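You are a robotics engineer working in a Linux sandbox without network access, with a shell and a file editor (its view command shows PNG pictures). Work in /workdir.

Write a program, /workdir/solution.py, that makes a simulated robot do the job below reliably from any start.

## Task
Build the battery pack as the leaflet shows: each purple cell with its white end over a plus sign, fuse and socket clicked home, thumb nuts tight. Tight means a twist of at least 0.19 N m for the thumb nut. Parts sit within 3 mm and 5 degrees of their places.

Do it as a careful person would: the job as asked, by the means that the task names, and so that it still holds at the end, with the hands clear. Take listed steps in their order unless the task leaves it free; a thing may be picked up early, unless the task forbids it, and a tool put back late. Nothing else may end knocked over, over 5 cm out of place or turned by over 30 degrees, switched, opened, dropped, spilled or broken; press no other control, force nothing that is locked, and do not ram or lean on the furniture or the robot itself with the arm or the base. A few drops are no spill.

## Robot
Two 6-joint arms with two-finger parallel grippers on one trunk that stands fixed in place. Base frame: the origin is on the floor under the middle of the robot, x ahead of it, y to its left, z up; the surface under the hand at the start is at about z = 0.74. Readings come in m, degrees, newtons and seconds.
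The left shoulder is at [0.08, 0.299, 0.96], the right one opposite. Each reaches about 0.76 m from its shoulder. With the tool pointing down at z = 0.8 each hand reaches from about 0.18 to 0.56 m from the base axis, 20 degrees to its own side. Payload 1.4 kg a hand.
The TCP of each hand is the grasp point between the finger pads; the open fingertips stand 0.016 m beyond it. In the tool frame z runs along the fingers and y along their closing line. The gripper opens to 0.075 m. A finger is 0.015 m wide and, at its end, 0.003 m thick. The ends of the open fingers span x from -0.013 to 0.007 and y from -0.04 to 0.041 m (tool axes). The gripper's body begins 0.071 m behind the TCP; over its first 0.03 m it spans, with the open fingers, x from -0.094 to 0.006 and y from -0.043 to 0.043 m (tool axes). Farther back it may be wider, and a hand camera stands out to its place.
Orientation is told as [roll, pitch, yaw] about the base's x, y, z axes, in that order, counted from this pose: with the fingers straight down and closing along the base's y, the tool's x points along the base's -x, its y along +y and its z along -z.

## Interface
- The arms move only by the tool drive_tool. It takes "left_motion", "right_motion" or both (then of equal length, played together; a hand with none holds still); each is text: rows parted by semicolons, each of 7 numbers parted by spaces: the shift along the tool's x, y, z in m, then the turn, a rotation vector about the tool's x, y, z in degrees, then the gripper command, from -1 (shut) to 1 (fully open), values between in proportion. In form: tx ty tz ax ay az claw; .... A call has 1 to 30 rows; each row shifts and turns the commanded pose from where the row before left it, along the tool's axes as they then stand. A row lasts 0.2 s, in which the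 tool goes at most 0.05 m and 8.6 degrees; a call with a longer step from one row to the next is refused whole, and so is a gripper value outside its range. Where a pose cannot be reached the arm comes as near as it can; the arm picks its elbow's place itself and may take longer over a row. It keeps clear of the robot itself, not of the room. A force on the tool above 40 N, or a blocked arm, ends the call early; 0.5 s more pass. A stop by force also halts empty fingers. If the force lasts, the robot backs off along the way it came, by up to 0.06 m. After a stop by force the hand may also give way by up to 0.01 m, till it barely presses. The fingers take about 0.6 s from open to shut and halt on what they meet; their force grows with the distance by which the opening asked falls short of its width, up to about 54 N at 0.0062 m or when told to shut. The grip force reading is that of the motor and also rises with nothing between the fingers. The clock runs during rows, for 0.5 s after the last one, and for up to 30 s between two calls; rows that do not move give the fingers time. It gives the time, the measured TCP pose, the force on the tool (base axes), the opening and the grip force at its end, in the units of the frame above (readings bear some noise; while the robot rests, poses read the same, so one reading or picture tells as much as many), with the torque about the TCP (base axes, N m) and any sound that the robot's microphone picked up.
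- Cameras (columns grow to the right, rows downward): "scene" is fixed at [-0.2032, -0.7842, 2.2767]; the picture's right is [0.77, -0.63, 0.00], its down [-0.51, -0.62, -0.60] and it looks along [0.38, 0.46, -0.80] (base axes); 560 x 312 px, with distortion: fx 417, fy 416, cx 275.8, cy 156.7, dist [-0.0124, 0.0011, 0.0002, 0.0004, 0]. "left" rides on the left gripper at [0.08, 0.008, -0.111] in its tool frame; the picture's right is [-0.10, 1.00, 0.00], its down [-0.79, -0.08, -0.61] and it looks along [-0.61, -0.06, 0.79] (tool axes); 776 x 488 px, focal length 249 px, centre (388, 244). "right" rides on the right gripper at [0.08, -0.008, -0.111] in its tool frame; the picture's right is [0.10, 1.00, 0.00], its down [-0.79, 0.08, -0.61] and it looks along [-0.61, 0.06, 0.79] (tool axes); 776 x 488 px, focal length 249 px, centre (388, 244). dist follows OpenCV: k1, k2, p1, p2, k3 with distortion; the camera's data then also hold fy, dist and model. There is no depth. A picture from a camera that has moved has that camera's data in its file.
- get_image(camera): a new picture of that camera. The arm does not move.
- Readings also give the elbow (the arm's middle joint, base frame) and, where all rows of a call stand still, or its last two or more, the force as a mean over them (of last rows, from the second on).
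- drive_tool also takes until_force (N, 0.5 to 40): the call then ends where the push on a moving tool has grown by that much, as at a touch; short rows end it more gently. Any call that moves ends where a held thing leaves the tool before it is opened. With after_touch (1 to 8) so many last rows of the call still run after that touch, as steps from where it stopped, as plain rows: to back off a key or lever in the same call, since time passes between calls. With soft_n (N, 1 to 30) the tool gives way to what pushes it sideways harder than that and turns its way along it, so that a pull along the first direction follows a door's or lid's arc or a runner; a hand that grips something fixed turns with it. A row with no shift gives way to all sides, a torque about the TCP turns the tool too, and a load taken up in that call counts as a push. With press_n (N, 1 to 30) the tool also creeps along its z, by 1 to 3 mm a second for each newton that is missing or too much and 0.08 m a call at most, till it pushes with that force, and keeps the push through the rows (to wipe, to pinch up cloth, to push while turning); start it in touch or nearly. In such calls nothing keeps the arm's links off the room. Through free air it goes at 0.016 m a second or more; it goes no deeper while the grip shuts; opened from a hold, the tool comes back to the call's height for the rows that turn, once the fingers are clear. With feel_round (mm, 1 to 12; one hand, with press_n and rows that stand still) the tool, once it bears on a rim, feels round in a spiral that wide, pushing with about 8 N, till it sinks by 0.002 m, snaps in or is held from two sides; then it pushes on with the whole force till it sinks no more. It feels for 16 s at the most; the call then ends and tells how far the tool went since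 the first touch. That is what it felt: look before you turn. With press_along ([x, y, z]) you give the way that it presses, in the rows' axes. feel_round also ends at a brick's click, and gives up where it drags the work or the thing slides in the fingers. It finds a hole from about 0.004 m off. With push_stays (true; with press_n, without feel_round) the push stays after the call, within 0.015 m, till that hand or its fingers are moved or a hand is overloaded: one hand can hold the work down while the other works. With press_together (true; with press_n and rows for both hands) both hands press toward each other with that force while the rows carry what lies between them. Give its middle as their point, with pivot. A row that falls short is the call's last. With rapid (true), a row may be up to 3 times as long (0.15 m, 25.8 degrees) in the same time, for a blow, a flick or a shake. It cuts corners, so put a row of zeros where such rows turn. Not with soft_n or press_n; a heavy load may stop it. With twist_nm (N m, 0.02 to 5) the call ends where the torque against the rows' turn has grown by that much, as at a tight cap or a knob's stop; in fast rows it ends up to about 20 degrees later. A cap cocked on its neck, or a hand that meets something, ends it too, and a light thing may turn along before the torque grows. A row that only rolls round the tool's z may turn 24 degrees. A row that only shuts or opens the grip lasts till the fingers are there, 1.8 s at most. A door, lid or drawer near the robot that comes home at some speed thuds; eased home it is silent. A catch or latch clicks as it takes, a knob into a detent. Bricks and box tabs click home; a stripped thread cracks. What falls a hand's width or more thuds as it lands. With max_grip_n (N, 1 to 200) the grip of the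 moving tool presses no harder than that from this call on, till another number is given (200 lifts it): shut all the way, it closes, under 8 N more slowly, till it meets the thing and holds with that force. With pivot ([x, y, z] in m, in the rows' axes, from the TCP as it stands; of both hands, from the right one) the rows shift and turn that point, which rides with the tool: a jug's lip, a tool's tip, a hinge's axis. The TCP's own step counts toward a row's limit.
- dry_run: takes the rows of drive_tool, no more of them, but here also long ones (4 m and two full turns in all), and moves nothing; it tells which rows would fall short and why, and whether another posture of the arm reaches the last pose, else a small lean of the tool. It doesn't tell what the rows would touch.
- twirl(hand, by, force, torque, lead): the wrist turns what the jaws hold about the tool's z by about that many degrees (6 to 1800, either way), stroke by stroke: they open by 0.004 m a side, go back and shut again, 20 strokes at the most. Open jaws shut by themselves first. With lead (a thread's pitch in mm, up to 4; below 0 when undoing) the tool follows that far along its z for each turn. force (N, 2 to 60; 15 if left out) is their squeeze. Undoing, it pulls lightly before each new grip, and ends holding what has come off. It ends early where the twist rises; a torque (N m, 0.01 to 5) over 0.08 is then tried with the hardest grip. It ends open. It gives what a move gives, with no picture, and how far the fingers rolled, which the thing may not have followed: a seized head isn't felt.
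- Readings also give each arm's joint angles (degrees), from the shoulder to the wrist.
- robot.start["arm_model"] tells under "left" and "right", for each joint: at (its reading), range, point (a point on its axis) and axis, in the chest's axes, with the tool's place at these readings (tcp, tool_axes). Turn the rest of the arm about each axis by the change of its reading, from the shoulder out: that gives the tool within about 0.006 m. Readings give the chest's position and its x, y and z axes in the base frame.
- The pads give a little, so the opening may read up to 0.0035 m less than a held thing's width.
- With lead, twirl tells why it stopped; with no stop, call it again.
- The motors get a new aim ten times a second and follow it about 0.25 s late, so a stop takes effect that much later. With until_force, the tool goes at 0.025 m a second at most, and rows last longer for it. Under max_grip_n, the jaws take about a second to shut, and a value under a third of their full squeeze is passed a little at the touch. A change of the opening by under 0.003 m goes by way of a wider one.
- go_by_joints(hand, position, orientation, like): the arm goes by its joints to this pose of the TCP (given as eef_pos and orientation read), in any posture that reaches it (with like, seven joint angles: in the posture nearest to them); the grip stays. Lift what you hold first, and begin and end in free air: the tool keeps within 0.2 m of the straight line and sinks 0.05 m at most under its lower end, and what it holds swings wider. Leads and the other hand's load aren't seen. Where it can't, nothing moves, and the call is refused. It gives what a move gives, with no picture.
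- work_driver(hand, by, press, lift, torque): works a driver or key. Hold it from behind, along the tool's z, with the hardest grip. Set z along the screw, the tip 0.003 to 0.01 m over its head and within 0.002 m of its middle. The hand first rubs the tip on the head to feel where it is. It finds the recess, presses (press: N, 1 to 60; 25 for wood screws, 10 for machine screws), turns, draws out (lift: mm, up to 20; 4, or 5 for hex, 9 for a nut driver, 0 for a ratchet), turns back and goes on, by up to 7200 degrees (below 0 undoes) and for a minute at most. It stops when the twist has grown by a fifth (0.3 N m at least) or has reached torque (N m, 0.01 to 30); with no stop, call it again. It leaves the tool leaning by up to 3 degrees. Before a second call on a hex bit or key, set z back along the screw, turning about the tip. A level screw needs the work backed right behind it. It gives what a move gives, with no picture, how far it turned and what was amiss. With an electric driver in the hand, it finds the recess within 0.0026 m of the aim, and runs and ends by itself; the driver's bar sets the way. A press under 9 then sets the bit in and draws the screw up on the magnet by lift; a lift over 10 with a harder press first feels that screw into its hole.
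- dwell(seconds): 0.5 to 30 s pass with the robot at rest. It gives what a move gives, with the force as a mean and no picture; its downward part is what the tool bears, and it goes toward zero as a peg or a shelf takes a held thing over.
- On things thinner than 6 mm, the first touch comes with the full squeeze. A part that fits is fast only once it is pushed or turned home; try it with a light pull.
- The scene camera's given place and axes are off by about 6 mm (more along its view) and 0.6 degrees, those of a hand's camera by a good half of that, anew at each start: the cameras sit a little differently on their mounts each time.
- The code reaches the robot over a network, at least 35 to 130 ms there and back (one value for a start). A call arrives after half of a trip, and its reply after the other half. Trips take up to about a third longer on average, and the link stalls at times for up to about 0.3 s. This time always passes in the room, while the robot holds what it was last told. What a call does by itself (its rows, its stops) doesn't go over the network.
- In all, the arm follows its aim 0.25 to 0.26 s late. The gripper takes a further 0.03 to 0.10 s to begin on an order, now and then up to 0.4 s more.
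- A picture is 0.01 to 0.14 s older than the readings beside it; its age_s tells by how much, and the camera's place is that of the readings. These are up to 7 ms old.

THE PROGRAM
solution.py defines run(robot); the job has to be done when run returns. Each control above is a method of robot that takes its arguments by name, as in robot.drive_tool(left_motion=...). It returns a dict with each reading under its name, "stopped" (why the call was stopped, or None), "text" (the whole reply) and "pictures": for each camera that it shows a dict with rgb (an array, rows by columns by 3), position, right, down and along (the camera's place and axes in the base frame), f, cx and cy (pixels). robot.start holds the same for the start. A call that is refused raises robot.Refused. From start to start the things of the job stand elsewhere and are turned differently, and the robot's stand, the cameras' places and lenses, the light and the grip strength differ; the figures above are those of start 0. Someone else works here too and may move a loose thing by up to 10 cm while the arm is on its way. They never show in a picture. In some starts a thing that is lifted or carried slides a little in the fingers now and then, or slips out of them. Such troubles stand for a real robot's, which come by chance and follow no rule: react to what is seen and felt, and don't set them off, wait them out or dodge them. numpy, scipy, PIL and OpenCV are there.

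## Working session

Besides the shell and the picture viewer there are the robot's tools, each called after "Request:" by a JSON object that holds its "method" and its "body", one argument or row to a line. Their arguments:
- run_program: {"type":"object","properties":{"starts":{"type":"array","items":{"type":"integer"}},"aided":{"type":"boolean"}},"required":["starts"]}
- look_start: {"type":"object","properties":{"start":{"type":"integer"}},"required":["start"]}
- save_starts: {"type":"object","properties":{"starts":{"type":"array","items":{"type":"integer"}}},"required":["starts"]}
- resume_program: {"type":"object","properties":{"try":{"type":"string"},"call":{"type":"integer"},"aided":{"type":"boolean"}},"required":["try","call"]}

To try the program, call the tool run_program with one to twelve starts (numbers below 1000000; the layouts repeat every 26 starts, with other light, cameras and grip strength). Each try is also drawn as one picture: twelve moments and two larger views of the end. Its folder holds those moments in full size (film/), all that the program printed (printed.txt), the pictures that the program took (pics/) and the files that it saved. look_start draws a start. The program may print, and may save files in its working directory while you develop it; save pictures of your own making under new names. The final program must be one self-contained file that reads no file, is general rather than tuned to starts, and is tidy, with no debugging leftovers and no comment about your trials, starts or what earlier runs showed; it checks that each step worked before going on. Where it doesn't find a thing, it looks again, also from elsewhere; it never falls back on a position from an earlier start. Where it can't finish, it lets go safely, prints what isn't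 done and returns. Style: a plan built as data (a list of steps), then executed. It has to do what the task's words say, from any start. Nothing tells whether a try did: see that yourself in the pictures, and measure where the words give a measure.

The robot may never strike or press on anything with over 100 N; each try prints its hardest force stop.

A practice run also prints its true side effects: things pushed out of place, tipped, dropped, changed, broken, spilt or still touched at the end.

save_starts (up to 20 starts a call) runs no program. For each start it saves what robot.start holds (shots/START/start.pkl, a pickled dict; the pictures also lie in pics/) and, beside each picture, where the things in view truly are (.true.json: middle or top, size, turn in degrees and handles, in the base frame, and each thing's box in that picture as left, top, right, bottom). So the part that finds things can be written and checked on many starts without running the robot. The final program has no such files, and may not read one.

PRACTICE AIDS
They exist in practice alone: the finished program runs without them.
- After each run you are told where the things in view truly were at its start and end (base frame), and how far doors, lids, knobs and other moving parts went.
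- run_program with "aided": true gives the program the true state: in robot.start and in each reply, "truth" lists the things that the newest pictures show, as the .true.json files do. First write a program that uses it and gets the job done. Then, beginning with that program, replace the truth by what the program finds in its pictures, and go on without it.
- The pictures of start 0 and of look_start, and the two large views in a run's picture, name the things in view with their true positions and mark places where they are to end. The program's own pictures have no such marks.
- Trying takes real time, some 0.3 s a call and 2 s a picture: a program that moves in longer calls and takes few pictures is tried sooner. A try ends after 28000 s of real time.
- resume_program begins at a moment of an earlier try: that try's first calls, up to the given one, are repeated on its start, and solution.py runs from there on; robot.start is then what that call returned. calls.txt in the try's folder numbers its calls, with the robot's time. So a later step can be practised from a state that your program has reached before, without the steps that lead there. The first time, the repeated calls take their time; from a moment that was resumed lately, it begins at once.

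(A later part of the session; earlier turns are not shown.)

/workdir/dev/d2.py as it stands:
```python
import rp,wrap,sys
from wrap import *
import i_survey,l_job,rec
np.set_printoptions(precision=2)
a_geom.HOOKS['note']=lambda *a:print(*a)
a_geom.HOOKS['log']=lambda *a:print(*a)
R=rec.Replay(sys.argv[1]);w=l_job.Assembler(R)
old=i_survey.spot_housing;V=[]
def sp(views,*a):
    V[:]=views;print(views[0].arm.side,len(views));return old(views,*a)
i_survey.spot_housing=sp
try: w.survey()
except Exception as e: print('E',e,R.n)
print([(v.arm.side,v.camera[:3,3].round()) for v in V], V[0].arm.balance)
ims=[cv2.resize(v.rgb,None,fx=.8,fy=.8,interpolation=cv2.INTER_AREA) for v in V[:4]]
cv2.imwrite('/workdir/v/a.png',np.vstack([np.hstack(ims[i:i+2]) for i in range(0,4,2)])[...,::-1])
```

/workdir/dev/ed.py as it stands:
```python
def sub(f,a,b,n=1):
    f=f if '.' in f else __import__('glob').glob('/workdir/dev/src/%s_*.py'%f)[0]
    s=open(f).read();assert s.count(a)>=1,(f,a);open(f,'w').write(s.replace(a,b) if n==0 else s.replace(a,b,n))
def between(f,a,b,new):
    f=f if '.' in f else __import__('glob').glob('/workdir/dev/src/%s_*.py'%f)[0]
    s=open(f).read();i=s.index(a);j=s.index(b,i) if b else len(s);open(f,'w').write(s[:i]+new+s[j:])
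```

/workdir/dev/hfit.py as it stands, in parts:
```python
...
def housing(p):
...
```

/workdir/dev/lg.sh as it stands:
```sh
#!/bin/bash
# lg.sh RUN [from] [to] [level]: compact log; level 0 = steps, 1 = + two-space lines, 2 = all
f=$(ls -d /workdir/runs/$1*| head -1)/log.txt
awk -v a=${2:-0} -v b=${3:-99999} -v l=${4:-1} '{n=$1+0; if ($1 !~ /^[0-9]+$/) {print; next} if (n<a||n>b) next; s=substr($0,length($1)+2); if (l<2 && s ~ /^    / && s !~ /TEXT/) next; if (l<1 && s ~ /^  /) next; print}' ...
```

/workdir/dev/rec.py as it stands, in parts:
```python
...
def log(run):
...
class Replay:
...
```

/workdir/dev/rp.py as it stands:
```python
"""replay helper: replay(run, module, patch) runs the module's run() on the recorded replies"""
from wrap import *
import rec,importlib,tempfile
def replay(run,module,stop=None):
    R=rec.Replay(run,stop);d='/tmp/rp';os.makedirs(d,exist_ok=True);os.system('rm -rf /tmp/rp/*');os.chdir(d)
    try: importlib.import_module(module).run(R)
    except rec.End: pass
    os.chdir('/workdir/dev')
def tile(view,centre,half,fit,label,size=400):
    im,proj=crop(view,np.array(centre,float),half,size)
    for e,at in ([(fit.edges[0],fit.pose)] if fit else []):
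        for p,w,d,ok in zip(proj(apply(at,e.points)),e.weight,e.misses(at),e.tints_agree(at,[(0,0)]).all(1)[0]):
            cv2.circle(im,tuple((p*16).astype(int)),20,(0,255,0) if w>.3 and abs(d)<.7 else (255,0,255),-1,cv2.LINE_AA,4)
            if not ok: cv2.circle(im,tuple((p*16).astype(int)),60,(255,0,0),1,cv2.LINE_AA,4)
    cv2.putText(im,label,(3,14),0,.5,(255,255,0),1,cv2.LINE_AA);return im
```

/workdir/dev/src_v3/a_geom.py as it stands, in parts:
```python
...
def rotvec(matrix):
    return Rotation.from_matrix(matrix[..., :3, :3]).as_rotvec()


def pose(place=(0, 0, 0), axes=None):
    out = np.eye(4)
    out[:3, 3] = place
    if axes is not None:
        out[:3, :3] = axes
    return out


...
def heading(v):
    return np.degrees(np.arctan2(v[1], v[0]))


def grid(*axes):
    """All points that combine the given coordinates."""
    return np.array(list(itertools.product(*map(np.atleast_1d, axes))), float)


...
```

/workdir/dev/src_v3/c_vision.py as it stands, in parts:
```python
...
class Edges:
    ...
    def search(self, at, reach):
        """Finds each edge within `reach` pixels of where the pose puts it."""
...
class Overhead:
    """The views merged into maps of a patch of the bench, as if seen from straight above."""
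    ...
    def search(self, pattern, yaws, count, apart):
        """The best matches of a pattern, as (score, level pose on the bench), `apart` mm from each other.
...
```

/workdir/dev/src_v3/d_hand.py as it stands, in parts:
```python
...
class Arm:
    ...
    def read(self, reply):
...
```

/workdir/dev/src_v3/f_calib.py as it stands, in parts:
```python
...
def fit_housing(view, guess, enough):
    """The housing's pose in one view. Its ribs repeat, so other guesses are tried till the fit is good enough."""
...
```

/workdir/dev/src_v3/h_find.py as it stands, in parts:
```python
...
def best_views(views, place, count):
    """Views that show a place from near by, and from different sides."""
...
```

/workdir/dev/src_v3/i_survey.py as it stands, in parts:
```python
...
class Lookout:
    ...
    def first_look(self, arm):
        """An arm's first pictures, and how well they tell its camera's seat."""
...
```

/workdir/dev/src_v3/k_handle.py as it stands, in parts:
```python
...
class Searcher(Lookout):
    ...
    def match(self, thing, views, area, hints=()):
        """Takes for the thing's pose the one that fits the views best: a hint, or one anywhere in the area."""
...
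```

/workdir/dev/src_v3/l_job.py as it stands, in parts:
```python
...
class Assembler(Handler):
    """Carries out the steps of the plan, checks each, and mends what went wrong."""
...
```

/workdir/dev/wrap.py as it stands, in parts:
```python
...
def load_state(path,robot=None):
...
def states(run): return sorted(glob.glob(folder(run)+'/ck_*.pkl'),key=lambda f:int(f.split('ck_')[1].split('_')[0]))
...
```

```bash
cd /workdir/dev; cat >> d2.py <<'EOF'
from i_survey import *
for v in V:
    for m,at in Overhead([v],(380,-170),(560,10)).search(HOUSING_PATTERN,np.arange(-20,21,2),2,15):
        f=fit_housing(v,at,.75);print(round(m,2),at[:3,3].round(),round(heading(at[:3,0])),f.share,f.pose[:3,3].round(),np.degrees(rotvec(f.pose)).round(1))
EOF
python d2.py 033_start15 2>&1 | tail -8| cut -c1-330; grep -n "class Overhead" -A62 src/c_vision.py
```

```text
left 4
   spot [(0.1, 450, array([561., 160.,   3.])), (0.13, 450, array([548., 191.,  -4.])), (0.1, 450, array([563., 155.,   3.])), (0.24, 450, array([465., -99.,   2.])), (0.22, 450, array([471., -91.,  -2.]))]
E the housing was not found 66
[('left', array([305.,  84., 300.])), ('left', array([362.,  86., 283.])), ('left', array([321.,  22., 283.])), ('left', array([245.,  20., 301.]))] [0.85 0.97 1.01]
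0.16 [ 481. -161.    0.] -2 0.1752762099104663 [ 478. -141.    0.] [-4.4  6.2 -4.6]
0.13 [479. -75.   0.] 2 0.5728083105389288 [481. -92.   2.] [-2.1 -2.   3.2]
0.12 [ 477. -125.    0.] 4 0.6356993672634209 [476. -98.   3.] [-2.5 -1.9  3.1]
0.09 [ 488. -141.    0.] 18 0.22427593216299313 [ 500. -143.  -15.] [ 0.8  7.3 15.7]
297:class Overhead:
298-    """The views merged into maps of a patch of the bench, as if seen from straight above."""
299-
300-    def __init__(self, views, low, high, step=2.0):
301-        self.views, self.low, self.step = views, np.array(low[:2], float), step
302-        self.x, self.y = (np.arange(a, b, step, dtype=np.float32) for a, b in zip(low[:2], high))
303-        self.layers = {}
304-
305-    def layer(self, view, height):
306-        """The view's tint at each cell of the level plane at that height."""
307-        seen = inv(view.camera) @ shift(*self.low, height)
308-        plane = seen[:3, [1, 0, 3]] * [self.step, self.step, 1]
309-        lens = np.array([[view.focal, 0, view.centre[0]], [0, view.focal, view.centre[1]], [0, 0, 1]])
310-        return cv2.warpPerspective(view.tints, lens @ plane, (len(self.y), len(self.x)),
311-                                   flags=cv2.WARP_INVERSE_MAP | cv2.INTER_NEAREST)
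312-
313-    @functools.cached_property
314-    def weights(self):
315-        """For each view, how much it counts at each cell: the more, the steeper it looks down on it."""
316-        cameras = np.array([view.camera[:3, 3] for view in self.views], np.float32)
317-        return [np.rint(255 * (z * z / ((self.x[:, None] - x) ** 2 + (self.y - y) ** 2 + z * z)) ** 3).astype(np.uint8)
318-                for x, y, z in cameras]
319-
320-    def share(self, tints, height):
321-        """At each cell, the share of the views that show one of the tints."""
322-        if height not in self.layers:
323-            votes = np.zeros((13, len(self.x) * len(self.y)), np.uint16)
324-            for view, weight in zip(self.views, self.weights):
325-                near = np.flatnonzero(weight > 1)
326-                votes[self.layer(view, height).ravel()[near], near] += weight.ravel()[near]
327-            votes[UNSEEN] = 0
328-            self.layers[height] = (votes * (np.float32(255) / (votes.sum(0, np.float32) + 1))).astype(np.uint8)
329-        return self.layers[height][list(tints)].sum(0, np.float32).reshape(len(self.x), -1) / 255
330-
331-    def cells(self, points):
332-        index = np.rint((points[..., :2] - self.low) / self.step).astype(int)
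333-        return np.clip(index[..., 0], 0, len(self.x) - 1), np.clip(index[..., 1], 0, len(self.y) - 1)
334-
335-    def search(self, pattern, yaws, count, apart):
336-        """The best matches of a pattern, as (score, level pose on the bench), `apart` mm from each other.
337-
338-        A pattern lists (weight, tints, height, points); its first entry tells where to try it."""
339-        maps = [self.share(tints, height) for _, tints, height, _ in pattern]
340-        anchor = pattern[0][3].mean(0)
341-        near = cv2.blur(maps[0], (5, 5))[::2, ::2]
342-        spots = np.argwhere(near > 0.25 * min(near.max(), 0.8) + 0.01) * 2
343-        if not len(spots):
344-            return []
345-        border = int(260 / self.step)
346-        width = len(self.y) + 2 * border
347-        maps = [np.pad(shares, border).ravel() for shares in maps]
348-        scores = np.zeros((len(yaws), len(spots)), np.float32)
349-        for k, axes in enumerate(turn(Z, yaws)[:, :2, :2]):
350-            for shares, (weight, _, _, points) in zip(maps, pattern):
351-                offsets = np.rint((points - anchor) @ axes.T / self.step).astype(int) + border
352-                scores[k] += weight * shares[(offsets @ [width, 1])[:, None] + spots @ [width, 1]].mean(0)
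353-        scores /= sum(max(entry[0], 0) for entry in pattern)
354-        spots = spots * self.step + self.low
355-        best, matches = scores.max(0), []
356-        while len(matches) < count and best.max() > 0:
357-            i = best.argmax()
358-            matches.append((best[i], shift(*spots[i]) @ turn(Z, yaws[scores[:, i].argmax()]) @ shift(*-anchor)))
359-            best[np.linalg.norm(spots - spots[i], axis=1) < apart] = 0
```

View /workdir/v/a.png

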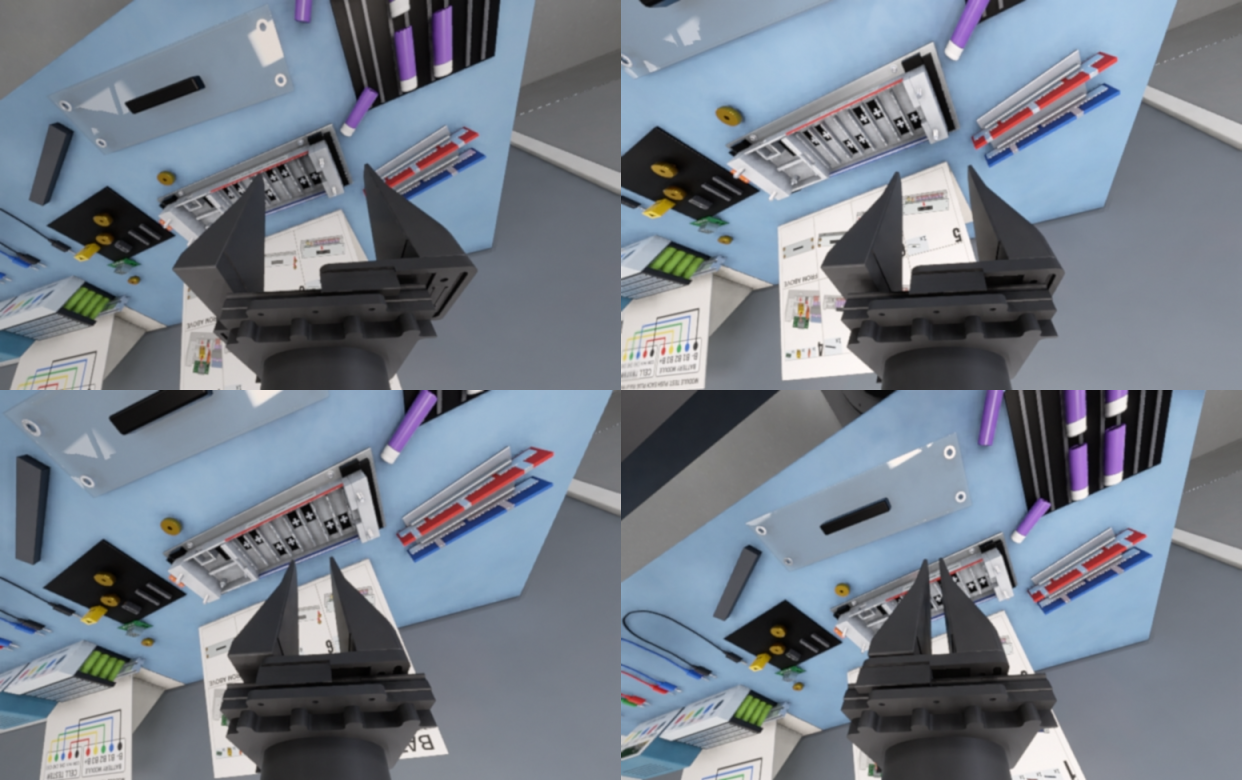

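```bash
cd /workdir/dev; cat > d5.py <<'EOF'
import rp,wrap,sys,time
from wrap import *
import i_survey,l_job,rec
from i_survey import *
marks=lambda k:np.array([(k*s*x,y) for y,s in zip(CELL_YS,PLUS_SIDES) for x in (22,27)])
B=((1,(GREY,PALE),41,grid((-36,-12,12,36),(-150,-137,143,152))),
   (1,(GREY,PALE),8,marks(-1)),
   (1,(BLACK,DARK),14,np.vstack([grid(np.arange(-45,46,15),(-164,164)),grid(-50,(-150,-140,140,150))])),
   (1.5,(BLACK,DARK),8,marks(1)),
   (0.7,(RED,),30,grid(-42,np.arange(-46,128,8))),
   (-1,(BENCH,),20,grid((-30,0,25),np.arange(-150,151,30))),
   (0.7,(BENCH,),0,grid(-72,np.arange(-150,151,20))))
for run in sys.argv[1:]:
    R=rec.Replay(run);w=l_job.Assembler(R)
    views=sum([w.first_look(a)[0] for a in w.arms],[])
    try: H=load_state(states(run)[0]).housing.place
    except Exception: H=np.array([470,-88,2])
    out=[]
    for P in (HOUSING_PATTERN,B):
        t0=time.time()
        for arm in w.arms:
            M=sorted([m for v in views if v.arm is arm for m in Overhead([v],(300,-420),(720,320)).search(P,np.arange(-20,21,2),1,0)],key=lambda m:-m[0])
            out.append(' '.join('%.2f%s'%(m,'*' if np.linalg.norm((at[:3,3]-H)[:2])<30 else ' ') for m,at in M[:4]))
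        out.append('%.0fs'%(time.time()-t0))
    print(run,' | '.join(out),flush=True)
EOF
python d5.py 033_start15 033_start13 033_start14 033_start16 033_start17 033_start18 031_start0 031_start2 031_start4 031_start12 2>&1 | cut -c1-200
```

```text
033_start15 0.40  0.34  0.34  0.34  | 0.45* 0.41  0.40  0.34  | 1s | 0.84* 0.74* 0.62* 0.53* | 0.74* 0.66* 0.64* 0.60* | 2s
033_start13 0.66* 0.51* 0.49* 0.32* | 0.53* 0.42* 0.36  0.36* | 1s | 0.81* 0.61* 0.61* 0.55* | 0.83* 0.82* 0.65* 0.53* | 2s
033_start14 0.73* 0.71* 0.66* 0.32* | 0.78* 0.69  0.59* 0.48* | 1s | 0.77* 0.69* 0.59* 0.48* | 0.71* 0.59* 0.57  0.55* | 2s
033_start16 0.72* 0.70* 0.70  0.61* | 0.71* 0.63* 0.60* 0.54* | 1s | 0.66* 0.64* 0.61* 0.58* | 0.77* 0.74* 0.61* 0.53* | 1s
033_start17 0.65  0.61* 0.36  0.29* | 0.71* 0.62* 0.53* 0.47* | 1s | 0.74* 0.68* 0.55  0.50  | 0.87* 0.74* 0.62* 0.59* | 1s
033_start18 0.79* 0.77* 0.72* 0.55* | 0.68* 0.67* 0.62* 0.62* | 1s | 0.74* 0.63* 0.63* 0.59* | 0.75* 0.74* 0.73* 0.70* | 1s
031_start0 0.79* 0.68* 0.51  0.50  | 0.76* 0.70* 0.60* 0.56* | 1s | 0.77* 0.72* 0.62* 0.52  | 0.69* 0.66* 0.63* 0.56  | 1s
031_start2 0.81* 0.55* 0.52* 0.47* | 0.87* 0.75* 0.63* 0.59* | 1s | 0.79* 0.68* 0.65* 0.55  | 0.82* 0.76* 0.64* 0.52* | 1s
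031_start4 0.70* 0.56* 0.40* 0.30  | 0.88* 0.76* 0.71* 0.67* | 1s | 0.69* 0.56  0.52* 0.49* | 0.82* 0.77* 0.67* 0.61* | 1s
031_start12 0.65  0.56  0.41  0.40  | 0.65* 0.58* 0.56* 0.50* | 1s | 0.67  0.56  0.55  0.53  | 0.83* 0.78* 0.67* 0.66* | 2s
```

```bash
cd /workdir/dev; W=170 ./lg.sh 033_start13 556 670 2
```

```text
556 seat 0.38 0.23 miss 1.31 3.54 [0.6 -0.5 2.4 0.3 -3 -0.2]
556 match bar 0.38 -> [0.37, 0.26, 0.15, 0.32, 0.38, 0.17, 0.29] [-0.6 -5.6 1.1 4.1 1.4 -178.9]
556 seat 0.38 miss 0.70 5.59 [0.3 -0.4 4.9 -0.3 -0.8 0 ]
556 truth (([419., -142., 36]), 90.0, 0) seat [415.2 -150.2 35.4]
556 ===== fuse t 995 cpu 176
562 match fuse 0.55 -> [0.58, 0.58, 0.32, 0.54, 0.17, 0.19, 0.15] [-0.7 0.7 1.7 -2.6 0.6 -1.6]
562 plan first 0.07 last 0.14 direct 0.14
562 move fuse [461 -534 24] right w 8.40 open 22.40 skew 0 cost 0.00 joints [-25 65 36 79 1 -32] direct
565 hover 0.59 0.61 81 [-0.4 -0.5 0.4 -0.1 0 -1.8]
567 settle 2.41 0.96
569 settle 1.34 0.14
570 down [0.3 -1.9 0.5 -0.3 0 0 ] [0.1 0.9 1.1]
571 gap 7.70 of 8.40
572 ways [0.0] 0
575 housing 0.65 559 1 err [1.6 -0.3 0 0.2 0.1 -0.1]
575 held [0.43, 0.44, 0.45, 0.46, 0.47, 0.5, 0.49] 1 52 [-0.6 -0.6 1.4 0.1 0.2 -0.4] [-0.1 -0.5 0.4 0.3 0 -0.6] gap 7.70
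575 line-up 4.41 2.08 release [0 0 0 0 0 0] 16.40
577 settle 1.09 0.39
578 housing 0.65 596 1 err [1.5 -0.3 -0.1 0.2 0 -0.1]
578 held [0.45, 0.44, 0.48, 0.46, 0.46, 0.52, 0.46] 0 53 [0.1 -0.2 0.2 0 0.3 -0.1] [0 -0.1 0 0.1 0 -0.1] gap 7.70
578 line-up 0.96 0.34 release [0 0 0 0 0 0] 16.40
579 down 12.86 [-1.9 0.3 -0.4 0.1 0.4 0 ] [1 0.2 2 ]
580 down 9.64 [-2.1 -0.1 1.9 0.1 0.4 -0.1] [0 -0.8 7.2]
581 down 6.43 [-2.6 0.1 4.3 0.1 0.5 -0.2] [1.6 -0.6 12.8]
582 TEXT None | ['the right tool went since the first touch: [0.0003, -0.0003, -0.0001]']
582 felt 0 [1.4 0 9.6]
583 housing 0.65 585 1 err [1.4 0 -0.7 0 -0.1 0.2]
583 held [0.42, 0.41, 0.5] 0 55 [0.3 -0.1 -0.3 -0.2 0.1 -0.1] [0 0 0 -0.1 0 0 ] gap 7.70
583 inserted 11.93 0.00 [-2.4 0.5 11.6 0.5 1.1 -0.9]
584 ways [0.0] 1
588 housing 0.66 582 1 err [1.4 0.2 -0.2 0 -0.1 0.2]
588 held [0.45, 0.43, 0.49, 0.42, 0.51, 0.54, 0.46] 0 52 [0.2 -0.2 -0.2 0 0.2 -0.2] [-0.1 -0.1 0 0.1 0 -0.1] gap 7.70
588 line-up 3.07 3.46 release [0 0 0 0 0 0] 16.40
590 settle 1.82 1.78
592 settle 0.84 0.23
593 housing 0.65 597 1 err [1.3 0.2 -0.3 0 -0.1 0.1]
593 held [0.43, 0.42, 0.47, 0.56, 0.49, 0.54, 0.46] 0 54 [0.6 -0.1 -0.7 -0.1 0.3 -0.1] [0 0 0 0 0 0] gap 7.70
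593 line-up 0.91 0.37 release [0 0 0 0 0 0] 16.40
595 settle 0.29 0.48
596 down 12.80 [-0.3 0.7 0 0.1 0.1 0.1] [-0.6 0 1.8]
597 down 9.60 [-0.2 0 2.3 0.1 0.2 0 ] [-1.3 0.1 9.1]
598 TEXT None | ['the right tool went since the first touch: [0.0006, -0.0001, -0.0009]']
598 felt 0 [1.6 0.7 11 ]
599 housing 0.64 576 1 err [1.6 -0.3 -0.8 -0.1 -0.2 0.3]
599 held [0.43, 0.42, 0.5] 0 53 [0.4 0 -0.4 -0.1 0.1 -0.1] [0 0.1 0 -0.1 -0.1 0.1] gap 7.70
599 inserted 12.15 0.00 [-3.3 0.4 11.8 0.5 1.4 -1.1]
600 ways [0.0] 2
604 housing 0.67 597 1 err [0.9 0.6 -0.3 0.2 -0.1 0.2]
604 held [0.46, 0.45, 0.56] 0 52 [-0.2 0.1 0.3 -0.1 0.2 0 ] [-0.1 0.1 0 -0.1 0 0.1] gap 7.70
604 line-up 1.33 0.28 release [0 0 0 0 0 0] 16.40
606 settle 0.51 0.18
607 housing 0.64 595 1 err [1.1 0.6 -0.3 0.2 0 0.2]
607 held [0.46, 0.46, 0.54] 1 53 [0.1 -0.1 0.1 -0.1 0.2 -0.1] [0 0 0 0 0 -0] gap 7.70
607 line-up 0.67 0.18 release [0 0 0 0 0 0] 16.40
609 settle 0.90 0.80
610 down 12.80 [0.1 -0.2 0.2 0.1 -0.1 0.1] [0.5 0 1 ]
611 down 9.60 [-0.2 0.1 2 0.1 0 0.3] [1.1 0.9 7.7]
612 down 6.40 [-0.4 -0.3 4.5 0.1 0.1 0.4] [2.3 -0.8 13.6]
613 TEXT None | ['the right tool went since the first touch: [-0.0001, -0.0002, 0.0002]']
613 felt 0 [-1.5 0.1 8.5]
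614 housing 0.66 602 1 err [1.2 0.5 -0.9 0 -0.1 0.1]
614 held [0.41, 0.41, 0.5] 0 55 [0.4 -0.2 -0.2 -0.1 0.2 -0.2] [0.1 -0.1 0.1 0.1 -0.1 -0.1] gap 7.70
614 inserted 12.13 0.00 [2.4 0.6 12 0.6 0.5 0.8]
615 TROUBLE the fuse does not go in
620 held [0.61, 0.6, 0.6] 0 52 [0.6 0.4 -0.9 -0.1 0.3 0.2] [0.2 0.5 -0.3 -0.2 0.1 0.5] gap 7.70
630 match fuse 0.58 -> [0.27, 0.79] [-4.8 -10.4 -11 33.2 122.8 -125.8]
630 plan first 0.62 last 0.14 direct 22.49
630 move fuse [310 -340 4] right w 26.20 open 40.20 skew -12 cost 7.87 joints [-34 28 124 39 -50 -104] direct
633 hover 0.72 0.75 78 [2 3.1 -1.6 0 0 -3.2]
635 settle 0.70 0.54
636 down [0.6 0.2 0.9 0.2 0.1 -0.2] [-2.1 -0.9 4.6]
637 gap 24.80 of 26.20
638 ways [0.4000000059604645] 3
641 housing 0.55 329 1 err [-0.3 0 -1.3 0.3 -0.2 0 ]
641 held [0.49, 0.59, 0.52] 1 44 [-2.4 0 -1.1 0 -1.2 0 ] [-2.3 0 -1.1 0 -0.6 0 ] gap 25.00
641 line-up 2.23 1.71 release [0 0 6 0 0 0] 28.80
643 settle 0.92 0.42
644 housing 0.56 337 1 err [-0.1 0.1 -1 0.1 0.1 0 ]
644 held [0.42, 0.42, 0.6] 2 42 [-1 0 0.5 0.1 -3.7 -0.2] [-0.5 0 -0.3 0.1 -3.6 -0.1] gap 25.00
644 TROUBLE the fuse can't be set down as it is held
648 held [0.66, 0.66, 0.74] 0 44 [-0.6 0 0.2 0.1 0.9 -0.2] [-0.5 0 -0.1 0 0.3 -0.1] gap 25.00
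651 plan first 0.63 last 0.14 direct 19.88
651 move fuse [300 -335 4] right w 26.20 open 40.20 skew 0 cost 5.25 joints [-35 25 131 29 -51 -97] direct
654 hover 0.82 0.80 78 [2.2 3.5 -1.1 0 0 -1.7]
656 settle 0.26 0.73
657 down [-0.6 1.4 0.5 0.8 0.2 0 ] [-1.8 0.8 4.6]
658 gap 24.80 of 26.20
659 ways [0.4000000059604645] 3
662 housing 0.59 328 1 err [0 0.2 -0.8 0.1 0.1 0 ]
662 held [0.57, 0.57, 0.57] 0 45 [0.5 0 -2.6 0 -1.6 0 ] [-0.5 0.1 -0.8 0 -0.8 0.1] gap 24.80
662 line-up 0.76 1.20 release [0 0 6 0 0 0] 28.80
663 down 7.51 [1.7 -0.8 -0.9 -0.3 -0.4 0.3] [-1 0.7 1.5]
664 down 3.76 [1.2 -1 0 -0.2 -0.1 0.3] [-0.8 1.3 0.5]
665 down 0.00 [1.2 -0.1 2.3 0.2 -0.1 0.3] [-1.5 -0.1 3.8]
666 TEXT None | ['the right tool went since the first touch: [-0.0016, 0.0009, -0.0024]']
666 felt 0 [4.7 -3.2 19.4]
667 housing 0.52 329 1 err [-2.7 0.7 -5.4 -0.2 -0.5 0.2]
667 held [0.58, 0.58, 0.58] 0 45 [0.9 0 -1.7 0 -1.2 0 ] [-0.1 0 -0.1 0 -0.4 0.1] gap 24.80
667 inserted 7.88 6.00 [0.1 -0.1 1.6 -2.3 0.5 0.4]
668 TROUBLE the fuse can't be set down as it is held
```

```bash
cd /workdir/dev; cat > e2.py <<'EOF'
from ed import *
between('e','HOUSING_PATTERN = (','\n\n# ------','''MARKS = np.array([(s * x, y) for y, s in zip(CELL_YS, PLUS_SIDES) for x in (22, 27)])
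HOUSING_PATTERN = (
    (1, (GREY, PALE), 41, grid((-36, -12, 12, 36), (-150, -137, 143, 152))),
    (1, (BLACK, DARK), 14, np.vstack([grid(np.arange(-45, 46, 15), (-164, 164)), grid(-50, (-150, -140, 140, 150))])),
    (1.5, (BLACK, DARK), 8, MARKS),
    (1, (GREY, PALE), 8, MARKS * (-1, 1)),
    (0.7, (RED,), 30, grid(-42, np.arange(-46, 128, 8))),
    (-1, (BENCH,), 20, grid((-30, 0, 25), np.arange(-150, 151, 30))),
    (0.7, (BENCH,), 0, grid(-72, np.arange(-150, 151, 20))))
''')
between('i','    matches = [(*match, view)','    fits = [(view, fit_housing','''    area = ((300, -420), (720, 320)) if hint is None else (hint[:2, 3] - (110, 230), hint[:2, 3] + (110, 230))
    matches = [(*match, view) for view in views for match in
               Overhead([view], *area).search(HOUSING_PATTERN, np.arange(-20, 21, 2), 1, 0)]
    matches = [match[1:] for match in sorted(matches, key=lambda match: -match[0])[:4]]
    matches += [] if hint is None else [(hint, view) for view in best_views(views, hint[:3, 3], 2)]
''')
EOF
python e2.py; cat me2.py; python me2.py 033_start13 fuse; cat tr.py; cat sh.py
```

```text
"""python me2.py RUN names: each in-hand measure: error of now / fit / taken against truth; frame offset from the seated parts"""
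from wrap import *
from l_job import *
import rec,re
for d in sorted(glob.glob('/workdir/runs/%s*'%sys.argv[1])):
    if not os.path.exists(d+'/meas.pkl'): continue
    O=[[float(x) for x in re.findall(r'-?\d+\.?\d*',l.split('truth')[1])] for l in open(d+'/log.txt') if ' truth (' in l]
    O=np.array([np.array(o[:3])-o[-3:] for o in O]);O=O[np.abs(O).max(1)<18];off=np.median(O,0)*[1,1,0] if len(O) else np.zeros(3)
    f=open(d+'/meas.pkl','rb');print(d[-11:],'offset',off)
    try:
      while 1:
        m=pickle.load(f)
        if m['truth'] is None or not any(k in m['name'] for k in sys.argv[2:]): continue
        t=apply(inv(m['H']),m['truth'][0]-off);T=m['tool'];cam=apply(T,(80,0,-111));el=np.degrees(np.arcsin(unit(cam-m['now'][:3,3])[2]))
        print('  ',m['n'],m['name'][:7],m['side'][0],'el %d'%el,'sc %.2f'%m['score'],'now',m['now'][:3,3]-t,'fit',m['fit'][:3,3]-t,'taken',m['taken'][:3,3]-t,'z',t[2].round(1),'tilt',m['truth'][2])
    except EOFError: pass
033_start13 offset [3.6 8.8 0. ]
   575 fuse r el 58 sc 0.44 now [-2.2 -1.1  1.9] fit [-3.  -1.1  1.3] taken [-2.3 -0.6  2.3] z 37.0 tilt 0
   578 fuse r el 59 sc 0.45 now [-3.  -0.8  1.8] fit [-4.3 -0.6  1.8] taken [-3.1 -0.2  2.2] z 39.0 tilt 1
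   583 fuse r el 59 sc 0.42 now [-2.1 -1.1  1.6] fit [-3.9 -1.4  2.7] taken [-2.1 -0.5  2. ] z 35.0 tilt 1
   588 fuse r el 58 sc 0.45 now [-2.7 -1.3  2.4] fit [-4.2 -1.6  2.9] taken [-2.8 -0.6  2.8] z 42.0 tilt 0
   593 fuse r el 58 sc 0.43 now [-2.9 -1.2  2.3] fit [-4.4 -1.2  3.1] taken [-2.9 -0.5  2.7] z 39.0 tilt 0
   599 fuse r el 60 sc 0.43 now [-2.  -1.2  1.8] fit [-4.  -1.   2.8] taken [-2.  -0.6  2.1] z 35.0 tilt 2
   604 fuse r el 58 sc 0.46 now [-1.6 -1.4  1.7] fit [-2.7 -2.1  1.7] taken [-1.8 -0.9  2.1] z 39.0 tilt 0
   607 fuse r el 58 sc 0.46 now [-2.3 -0.8  2.2] fit [-3.8 -1.5  2.2] taken [-2.4 -0.3  2.4] z 39.0 tilt 0
   614 fuse r el 59 sc 0.41 now [-2.3 -1.   2. ] fit [-3.6 -1.8  3.3] taken [-2.3 -0.4  2.3] z 35.0 tilt 1
   641 fuse r el 82 sc 0.59 now [-0.9 -0.5 -0.4] fit [-0.8 -0.5  1.2] taken [-0.9  2.   0.2] z 43.0 tilt 2
   644 fuse r el 82 sc 0.60 now [-1.6 -1.6 -0.7] fit [-1.5 -1.5 -0.8] taken [-1.6 -1.6 -0.7] z 41.0 tilt 2
   662 fuse r el 82 sc 0.57 now [-2.2 -0.3 -2.9] fit [-2.2 -0.5  0.1] taken [-2.3  0.7 -3.2] z 45.0 tilt 1
   667 fuse r el 83 sc 0.58 now [-1.5 -1.7 -2.4] fit [ 1.2 -2.3  5. ] taken [-1.7 -0.7 -2.7] z 35.0 tilt 1
   687 fuse r el 81 sc 0.52 now [-0.6 -0.9 -3.8] fit [-0.3  0.1  0.5] taken [-0.7  0.  -4.1] z 48.0 tilt 1
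   690 fuse r el 81 sc 0.56 now [-1.4 -0.1 -3.9] fit [-0.7  1.   0.4] taken [-1.5  1.  -4.2] z 45.0 tilt 1
   699 fuse r el 73 sc 0.63 now [-0.4 -0.5 -4.4] fit [-0.9 -1.4 -0.3] taken [-0.4  0.5 -4.7] z 41.0 tilt 11
   704 fuse r el 80 sc 0.58 now [-1.4 -0.5 -4.3] fit [-0.8 -1.7 -1.3] taken [-1.6  0.6 -4.5] z 46.0 tilt 2
   711 fuse r el 81 sc 0.62 now [-1.6 -1.2 -3.8] fit [-0.6 -2.3  1.2] taken [-1.5 -0.4 -3.8] z 37.0 tilt 2
   716 fuse r el 81 sc 0.55 now [-1.4 -0.8 -3. ] fit [-0.8 -0.5  1.1] taken [-1.5  0.3 -3.3] z 47.0 tilt 1
   722 fuse r el 78 sc 0.60 now [-1.8 -0.7 -4.5] fit [-1.6 -1.8 -3.4] taken [-1.7  0.1 -4.4] z 40.0 tilt 4
   745 fuse r el 82 sc 0.48 now [-1.9 -0.2 -3.9] fit [-1.9 -1.2 -2.1] taken [-1.9  0.6 -3.7] z 46.0 tilt 1
   750 fuse r el 82 sc 0.55 now [-1.9 -1.7 -2.6] fit [-1.5 -2.9  0.7] taken [-1.9 -0.3 -2.5] z 43.0 tilt 0
   753 fuse r el 81 sc 0.61 now [-0.7 -1.  -3. ] fit [-0.5 -0.6 -0.1] taken [-0.8  0.5 -2.8] z 43.0 tilt 2
   760 fuse r el 79 sc 0.58 now [-1.5 -1.3 -3.3] fit [-0.2 -1.   2.4] taken [-1.5  0.1 -3.1] z 39.0 tilt 3
   765 fuse r el 81 sc 0.56 now [-1.5 -1.6 -3.2] fit [-0.9 -2.9  0.5] taken [-1.6 -0.  -3.4] z 48.0 tilt 1
   770 fuse r el 80 sc 0.56 now [-0.7 -0.9 -3.1] fit [-0.1 -1.6 -0.1] taken [-0.8  0.7 -3.2] z 44.0 tilt 2
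"""python tr.py RUN n0 from to name: truth of the moving thing of that name, call by call"""
import rec,sys,numpy as np
L=rec.log(sys.argv[1]);n0=int(sys.argv[2]);last=[];out=[]
for k,(name,kw,r) in enumerate(L):
    T=[(*[round(c*1000) for c in t['centre']],int(t['yaw']),t['tilt']) for t in r.get('truth',[]) if sys.argv[5] in t['name']]
    new=[t for t in T if t not in last]
    if int(sys.argv[3])<=n0+k<=int(sys.argv[4]) and new and len(new)<3: out.append('%d:'%(n0+k)+' '.join('%d,%d,%d y%d t%d'%(t[0],t[1],t[2]-740,t[3],t[4]) for t in new))
    last=T or last
print(' | '.join(out))
"""python sh.py RUN cols size n|a-b ...: sheet of the debug tiles of these calls"""
import sys,glob,cv2,numpy as np
from rec import folder
cols,size=int(sys.argv[2]),int(sys.argv[3]);F=[]
for a in sys.argv[4:]:
    run=sys.argv[1]
    if ':' in a: run,a=a.split(':');run=sys.argv[1].split('_')[0]+'_start'+run
    lo,hi=(a.split('-')*2)[:2] if '-' in a else (a,a)
    F+=[f for f in sorted(glob.glob(folder(run)+'/dbg/*.jpg')) if int(lo)<=int(f.split('/')[-1][:4])<=int(hi)]
ims=[cv2.resize(cv2.imread(f),(size,size),interpolation=cv2.INTER_AREA) for f in F]
while len(ims)%cols: ims.append(ims[0]*0)
cv2.imwrite('/workdir/v/a.png',np.vstack([np.hstack(ims[i:i+cols]) for i in range(0,len(ims),cols)]))
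```

```bash
cd /workdir/dev; python sh.py 033_start13 4 320 565 575 578 583 599 614 662 667 && echo ok; python tr.py 033_start13 0 556 780 fuse | cut -c1-1500
```

```text
ok
571:472,-522,22 y-86 t2 | 572:470,-521,49 y-86 t2 | 573:394,-254,56 y-90 t0 | 574:393,-254,40 y-90 t0 | 575:393,-254,39 y-90 t0 | 576:395,-255,56 y-90 t1 | 577:396,-256,41 y-90 t1 | 578:397,-256,41 y-90 t1 | 579:394,-256,37 y-91 t1 | 580:394,-256,37 y-91 t0 | 581:394,-256,37 y-91 t1 | 582:394,-256,37 y-92 t1 | 584:402,-255,46 y-91 t1 | 586:400,-256,61 y-91 t1 | 587:400,-256,44 y-91 t0 | 589:397,-256,57 y-91 t0 | 590:398,-255,43 y-91 t1 | 591:397,-256,56 y-91 t0 | 592:398,-256,41 y-91 t0 | 594:393,-256,56 y-91 t0 | 595:393,-256,41 y-91 t0 | 596:393,-256,38 y-91 t0 | 597:393,-256,37 y-91 t0 | 598:393,-256,37 y-92 t2 | 600:397,-259,42 y-92 t0 | 602:394,-257,57 y-91 t0 | 603:395,-257,41 y-91 t0 | 605:396,-257,56 y-91 t0 | 606:396,-257,41 y-91 t0 | 608:398,-256,56 y-91 t0 | 609:399,-256,42 y-90 t0 | 610:400,-256,38 y-90 t0 | 611:399,-256,37 y-90 t0 | 613:399,-256,37 y-90 t1 | 615:402,-255,42 y-90 t1 | 616:402,-255,72 y-90 t1 | 618:321,-320,58 y-105 t1 | 619:321,-321,43 y-105 t1 | 621:319,-321,15 y-104 t1 | 622:318,-323,15 y-104 t8 | 623:316,-332,4 y76 t90 | 637:321,-329,6 y9 t91 | 638:320,-329,36 y12 t91 | 639:395,-258,62 y91 t3 | 640:396,-259,45 y91 t2 | 642:395,-258,57 y91 t2 | 643:395,-257,43 y91 t2 | 645:396,-257,72 y91 t2 | 646:304,-327,51 y-111 t86 | 647:305,-327,33 y-110 t86 | 649:305,-326,5 y-105 t87 | 650:306,-325,4 y-123 t90 | 658:306,-325,5 y130 t90 | 659:310,-322,35 y-31 t90 | 660:396,-256,64 y91 t1 | 661:397,-256,47 y91 t1 | 662:397,-257,47 y91 t1 | 663:398,-256,43 y9
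```

View /workdir/v/a.png

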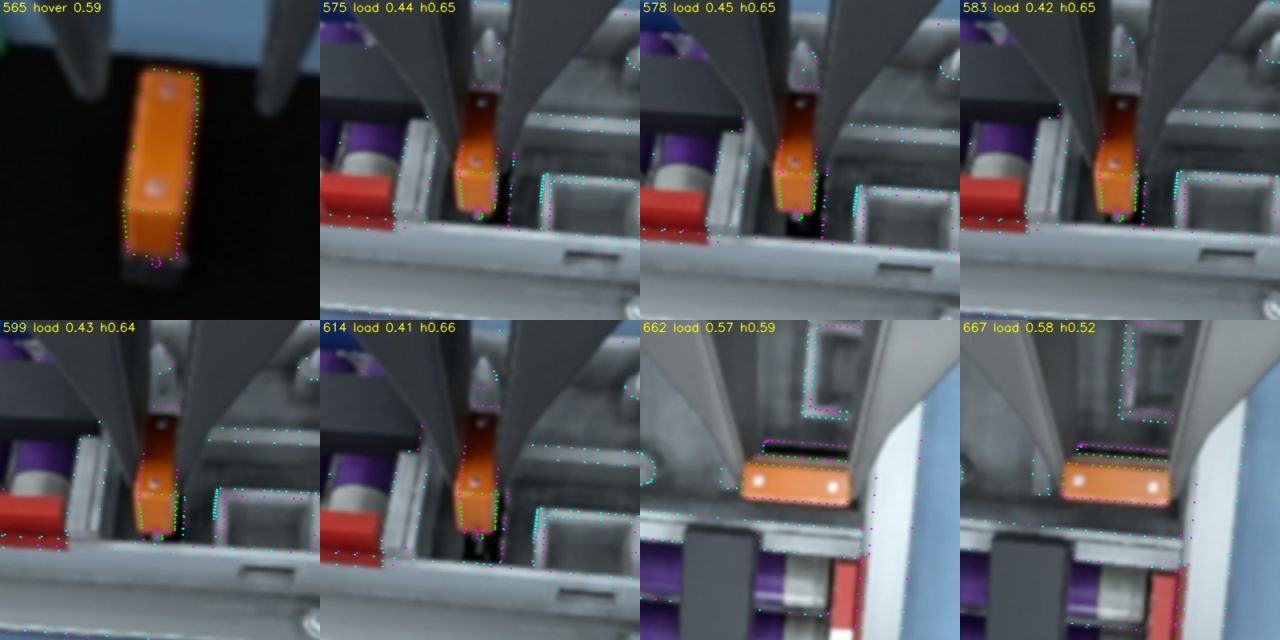

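```bash
cd /workdir/dev; cat > fe.py <<'EOF'
"""python fe.py runs-prefix: all feel_round calls: part, duration, way gone, height before (inserted) """
import rec,sys,re,glob,numpy as np
for d in sorted(sum([glob.glob('/workdir/runs/%s*'%a) for a in sys.argv[2:]],[])):
    run=d.split('/')[-1]
    try: lines=open(d+'/log.txt').read().split('\n');L=rec.log(run)
    except Exception: continue
    n0=int(lines[0].split()[0]) if 'resume' in open(d+'/calls.txt').read() else 0
    part=None;out=[]
    for i,l in enumerate(lines):
        if '=====' in l: part=l.split('=====')[1].split(' t ')[0].strip()
        if ' felt ' in l and part and re.search(sys.argv[1],part):
            n=int(l.split()[0])-n0
            while L[n][0]!='drive_tool' or 'feel_round' not in L[n][1]: n-=1
            dt=L[n][2]['clock']-L[n-1][2]['clock'];t=L[n][2]['text'];m=re.search(r'first touch: \[(.*?)\]',t)
            ins=next((x for x in lines[i:i+5] if 'inserted' in x),'? ? ?').split()
            why=[x for x in t.split('\n') if not x.startswith(("stops so far","left_","right_","chest","clock","left joints","right joints","the right tool went","the left tool went"))]
            out.append('%s %d %.0fs %s rise %s %s'%(part[:6],n+n0,dt,np.round(np.array(eval(m.group(1)))*1e3,1).tolist() if m else '',ins[2][:4],' '.join(why)[:40]))
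    if out: print(run,' | '.join(out))
EOF
python fe.py "fuse" 033 031 030 | cut -c1-900
```

```text
030_start3 fuse 155 18s [0.1, 3.5, -2.7] rise -4.2  | fuse 182 3s [0.4, -0.4, -4.4] rise 2.25 heard: snap stopped in row 3 (right hand
030_start5 fuse 157 4s [0.2, -3.0, -7.4] rise -0.7 heard: snap stopped in row 3 (right hand
030_start6 fuse 204 18s [1.7, 0.0, -2.9] rise -3.4  | fuse 301 4s [0.4, 0.4, -6.3] rise -1.8 heard: snap stopped in row 3 (left hand)
030_start7 fuse 152 3s [0.7, -2.4, -7.5] rise 0.22 heard: snap stopped in row 3 (right hand
030_start8 fuse 160 4s [-0.1, -1.7, -6.9] rise 0.20 heard: snap stopped in row 3 (right hand
030_start9 fuse 188 6s [0.1, -2.8, -7.2] rise -1.0 heard: snap stopped in row 3 (right hand
031_start0 fuse 1162 3s [0.4, -3.0, -8.3] rise -0.7 heard: snap stopped in row 3 (right hand
031_start1 fuse 761 18s [2.1, 0.0, -3.7] rise -3.9  | fuse 776 4s [0.8, -2.3, -8.1] rise 0.42 heard: snap stopped in row 3 (right hand
031_start10 fuse 829 3s [0.5, -2.2, -6.5] rise -0.5 heard: snap stopped in row 3 (right hand
031_start2 fuse 565 4s [2.5, -2.8, -12.8] rise 1.56 heard: snap stopped in row 3 (right hand
033_start13 fuse 582 17s [0.3, -0.3, -0.1] rise 11.9  | fuse 598 17s [0.6, -0.1, -0.9] rise 12.1  | fuse 613 17s [-0.1, -0.2, 0.2] rise 12.1  | fuse 666 18s [-1.6, 0.9, -2.4] rise 7.88  | fuse 698 14s [-6.0, 0.3, 1.4] rise 13.8 stopped in row 3 (right hand): it sank a | fuse 710 17s [4.6, -4.7, -0.6] rise 8.26  | fuse 721 18s [4.8, -3.5, 0.7] rise 10.7 stopped in row 3 (right hand): it sank a | fuse 759 18s [-1.9, -1.3, 0.1] rise 10.9 
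033_start14 fuse 658 4s [0.7, -2.4, -7.0] rise 0.61 heard: snap stopped in row 3 (right hand
033_start16 fuse 876 4s [0.3, -2.8, -7.5] rise -0.1 heard: snap stopped in row 3 (right hand
033_start17 fuse 839 3s [0.2, -0.1, -5.1] rise -0.5 heard: snap stopped in row 3 (right hand
033_start18 fuse 477 3s [-0.9, 0.3, -6.5] rise 1.18 heard: snap stopped in row 3 (right hand
```

```bash
cd /workdir/dev; python fe.py "socket" 033 031 | sed 's/stopped in row 3 ([a-z]* h[a-z]*)*//g; s/socket//g' | cut -c1-600; python fe.py "board" 033 031 | sed 's/stopped in row 3 ([a-z]* h[a-z]*)*//g; s/board//g'| cut -c1-600;  python fe.py "nut" 033 031 | sed 's/stopped in row 3 ([a-z]* h[a-z]*)*//g; s/thumb//g' | cut -c1-800
```

```text
031_start0  1200 3s [0.2, 0.0, -5.0] rise 2.97 heard: snap 
031_start1  831 3s [0.0, -0.1, -5.8] rise -0.6 heard: snap 
031_start10  863 4s [2.4, 0.7, -22.2] rise -0.9 heard: snap 
031_start2  601 3s [0.3, -0.1, -5.6] rise 1.51 heard: snap 
033_start13  806 3s [0.1, 0.0, -4.2] rise -0.1 heard: snap 
033_start14  698 3s [0.2, 0.0, -4.7] rise -0.2 heard: snap 
033_start16  921 17s [-0.4, -0.7, -0.4] rise 16.8  |  944 17s [-0.2, -0.1, -0.2] rise 16.7  |  965 17s [0.6, -0.7, 0.3] rise 17.3  |  1001 4s [0.3, 0.1, -6.0] rise -0.7 heard: snap 
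033_start17  921 4s [-6.9, 1.6, -9.0] rise 15.4 : it sank a |  939 4s [-6.3, 0.9, -7.9] rise 14.4 : it sank a |  956 7s [-2.2, 6.3, -6.2] rise 17.1 : the force |  1063 4s [-0.3, -0.3, -4.1] rise 1.15 heard: snap 
033_start18  530 4s [0.0, 0.0, -6.0] rise -0.9 heard: snap 
031_start0  1220 8s [-2.0, -0.2, -7.5] rise 1.51 : it sank a
031_start1  859 18s [0.8, -0.1, 0.6] rise 2.39 
031_start10  888 4s [0.7, 1.3, -7.3] rise 3.50 : it sank a
031_start2  640 17s [0.9, 0.2, 0.1] rise 1.89 
033_start13  842 17s [0.8, 0.4, 0.6] rise 4.11 
033_start14  724 17s [0.1, -0.8, 0.7] rise 2.72 
033_start16  1031 11s [9.3, -1.7, 2.2] rise 13.0 right hand out of reach, approached as f |  1072 17s [0.7, -0.8, 0.8] rise 2.68 
033_start18  587 17s [1.1, 0.5, -0.2] rise 0.99 
031_start1   1023 8s [-3.3, 0.5, -8.5] rise 0.73 : it sank an |   1155 17s [0.6, -0.1, -1.4] rise 0.35  |   1271 7s [-3.1, -2.9, -7.9] rise 4.36 : it sank a |   1292 14s [-2.1, -2.2, -8.3] rise 3.06 : it sank a |   1431 18s [-0.2, 1.2, -2.0] rise 0.51 
031_start10   958 17s [-1.8, 0.1, -1.4] rise 1.30  |   1080 17s [0.2, 0.0, -0.9] rise -1.1  |   1192 18s [-1.2, -1.4, -7.9] rise 0.90 : it sank a |   1298 17s [0.4, 0.0, -1.9] rise 0.48 
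033_start13   915 17s [0.3, -0.2, -0.5] rise 0.81  |   1036 10s [0.5, 2.0, -8.3] rise 0.39 : it sank a |   1160 17s [-0.1, -0.3, -1.5] rise -1.1  |   1280 17s [0.1, -0.3, -2.1] rise -0.6 
033_start14   789 17s [1.4, 0.8, -4.9] rise 4.70  |   806 8s [1.4, 5.5, -5.3] rise 4.32 : it sank a |   818 17s [0.9, 2.2, -0.1] rise 4.11  |   852 13s [-3.9, 1.5, -9.0] rise 1.82 : it sank an |   989 17s [0.6, -0.2, -1.4] rise 1.07  |   1110 17s [0.9, -0.5, 0.0] rise 9.98  |   1133 17s [0.6, 0.0, -0.9] rise 2.19  |   1301 17s [0.5, 0.0, -1.5] rise -0.2 
033_start16   1225 17s [-1.5, 1.4, -1.7] rise 1.01  |   1356 10s [1.9, -1.4, -8.0] rise 1.75 : it sank a |   1460 8s [-2.4, -1.6, -8.4] rise 4.12 : it sank a |   1478 18s [-0.5, -2.0, 0.0] rise 12.8  |   1499 15s [-0.6, 4.2, -8.2] rise 2.81 : it sank a |   1618 18s [-0.8, -1.5, -1.7] rise -0.5 
033_start17   1500 10s [4.0, -1.1, -7.7] rise 0.99 : it sank an |   1613 17s [-0.9, -0.5, -4.4] rise 5.28  |   1631 17s [3.4, -0.4, -4.2] rise 5.06  |   1650 17s [2.1, 0.9, 0.0] rise 9.49  |   1679 17s [0.9, -0.3, 0.2] rise 4.32  |   1696 17s [-6.6, 4.4, -4.4] rise 4.00  |   1713 17s [0.6, -0.8, 0.0] rise 9.27  |   1741 17s [0.7, -0.4, -0.1] rise 8.67  |   1760 17s [0.5, -0.5, 0.0] rise 8.40  |   1776 17s [0.7, -0.3, 0.1] rise 3.65  |   1846 17s [0.5, -0.2, 0.1] rise 9.38  |   1859 17s [1.3, 1.1, -4.2] rise 4.58  |   1876 17s [0.6, -0.2, 0.0] rise 8.66  |   1909 18s [0.1, -1.5, -4.0] rise 4.67  |   1925 17s [0.5, -0.3, 0.0] rise 5.10  |   1942 17s [-2.4, 1.8, -4.5] rise 4.91 
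```

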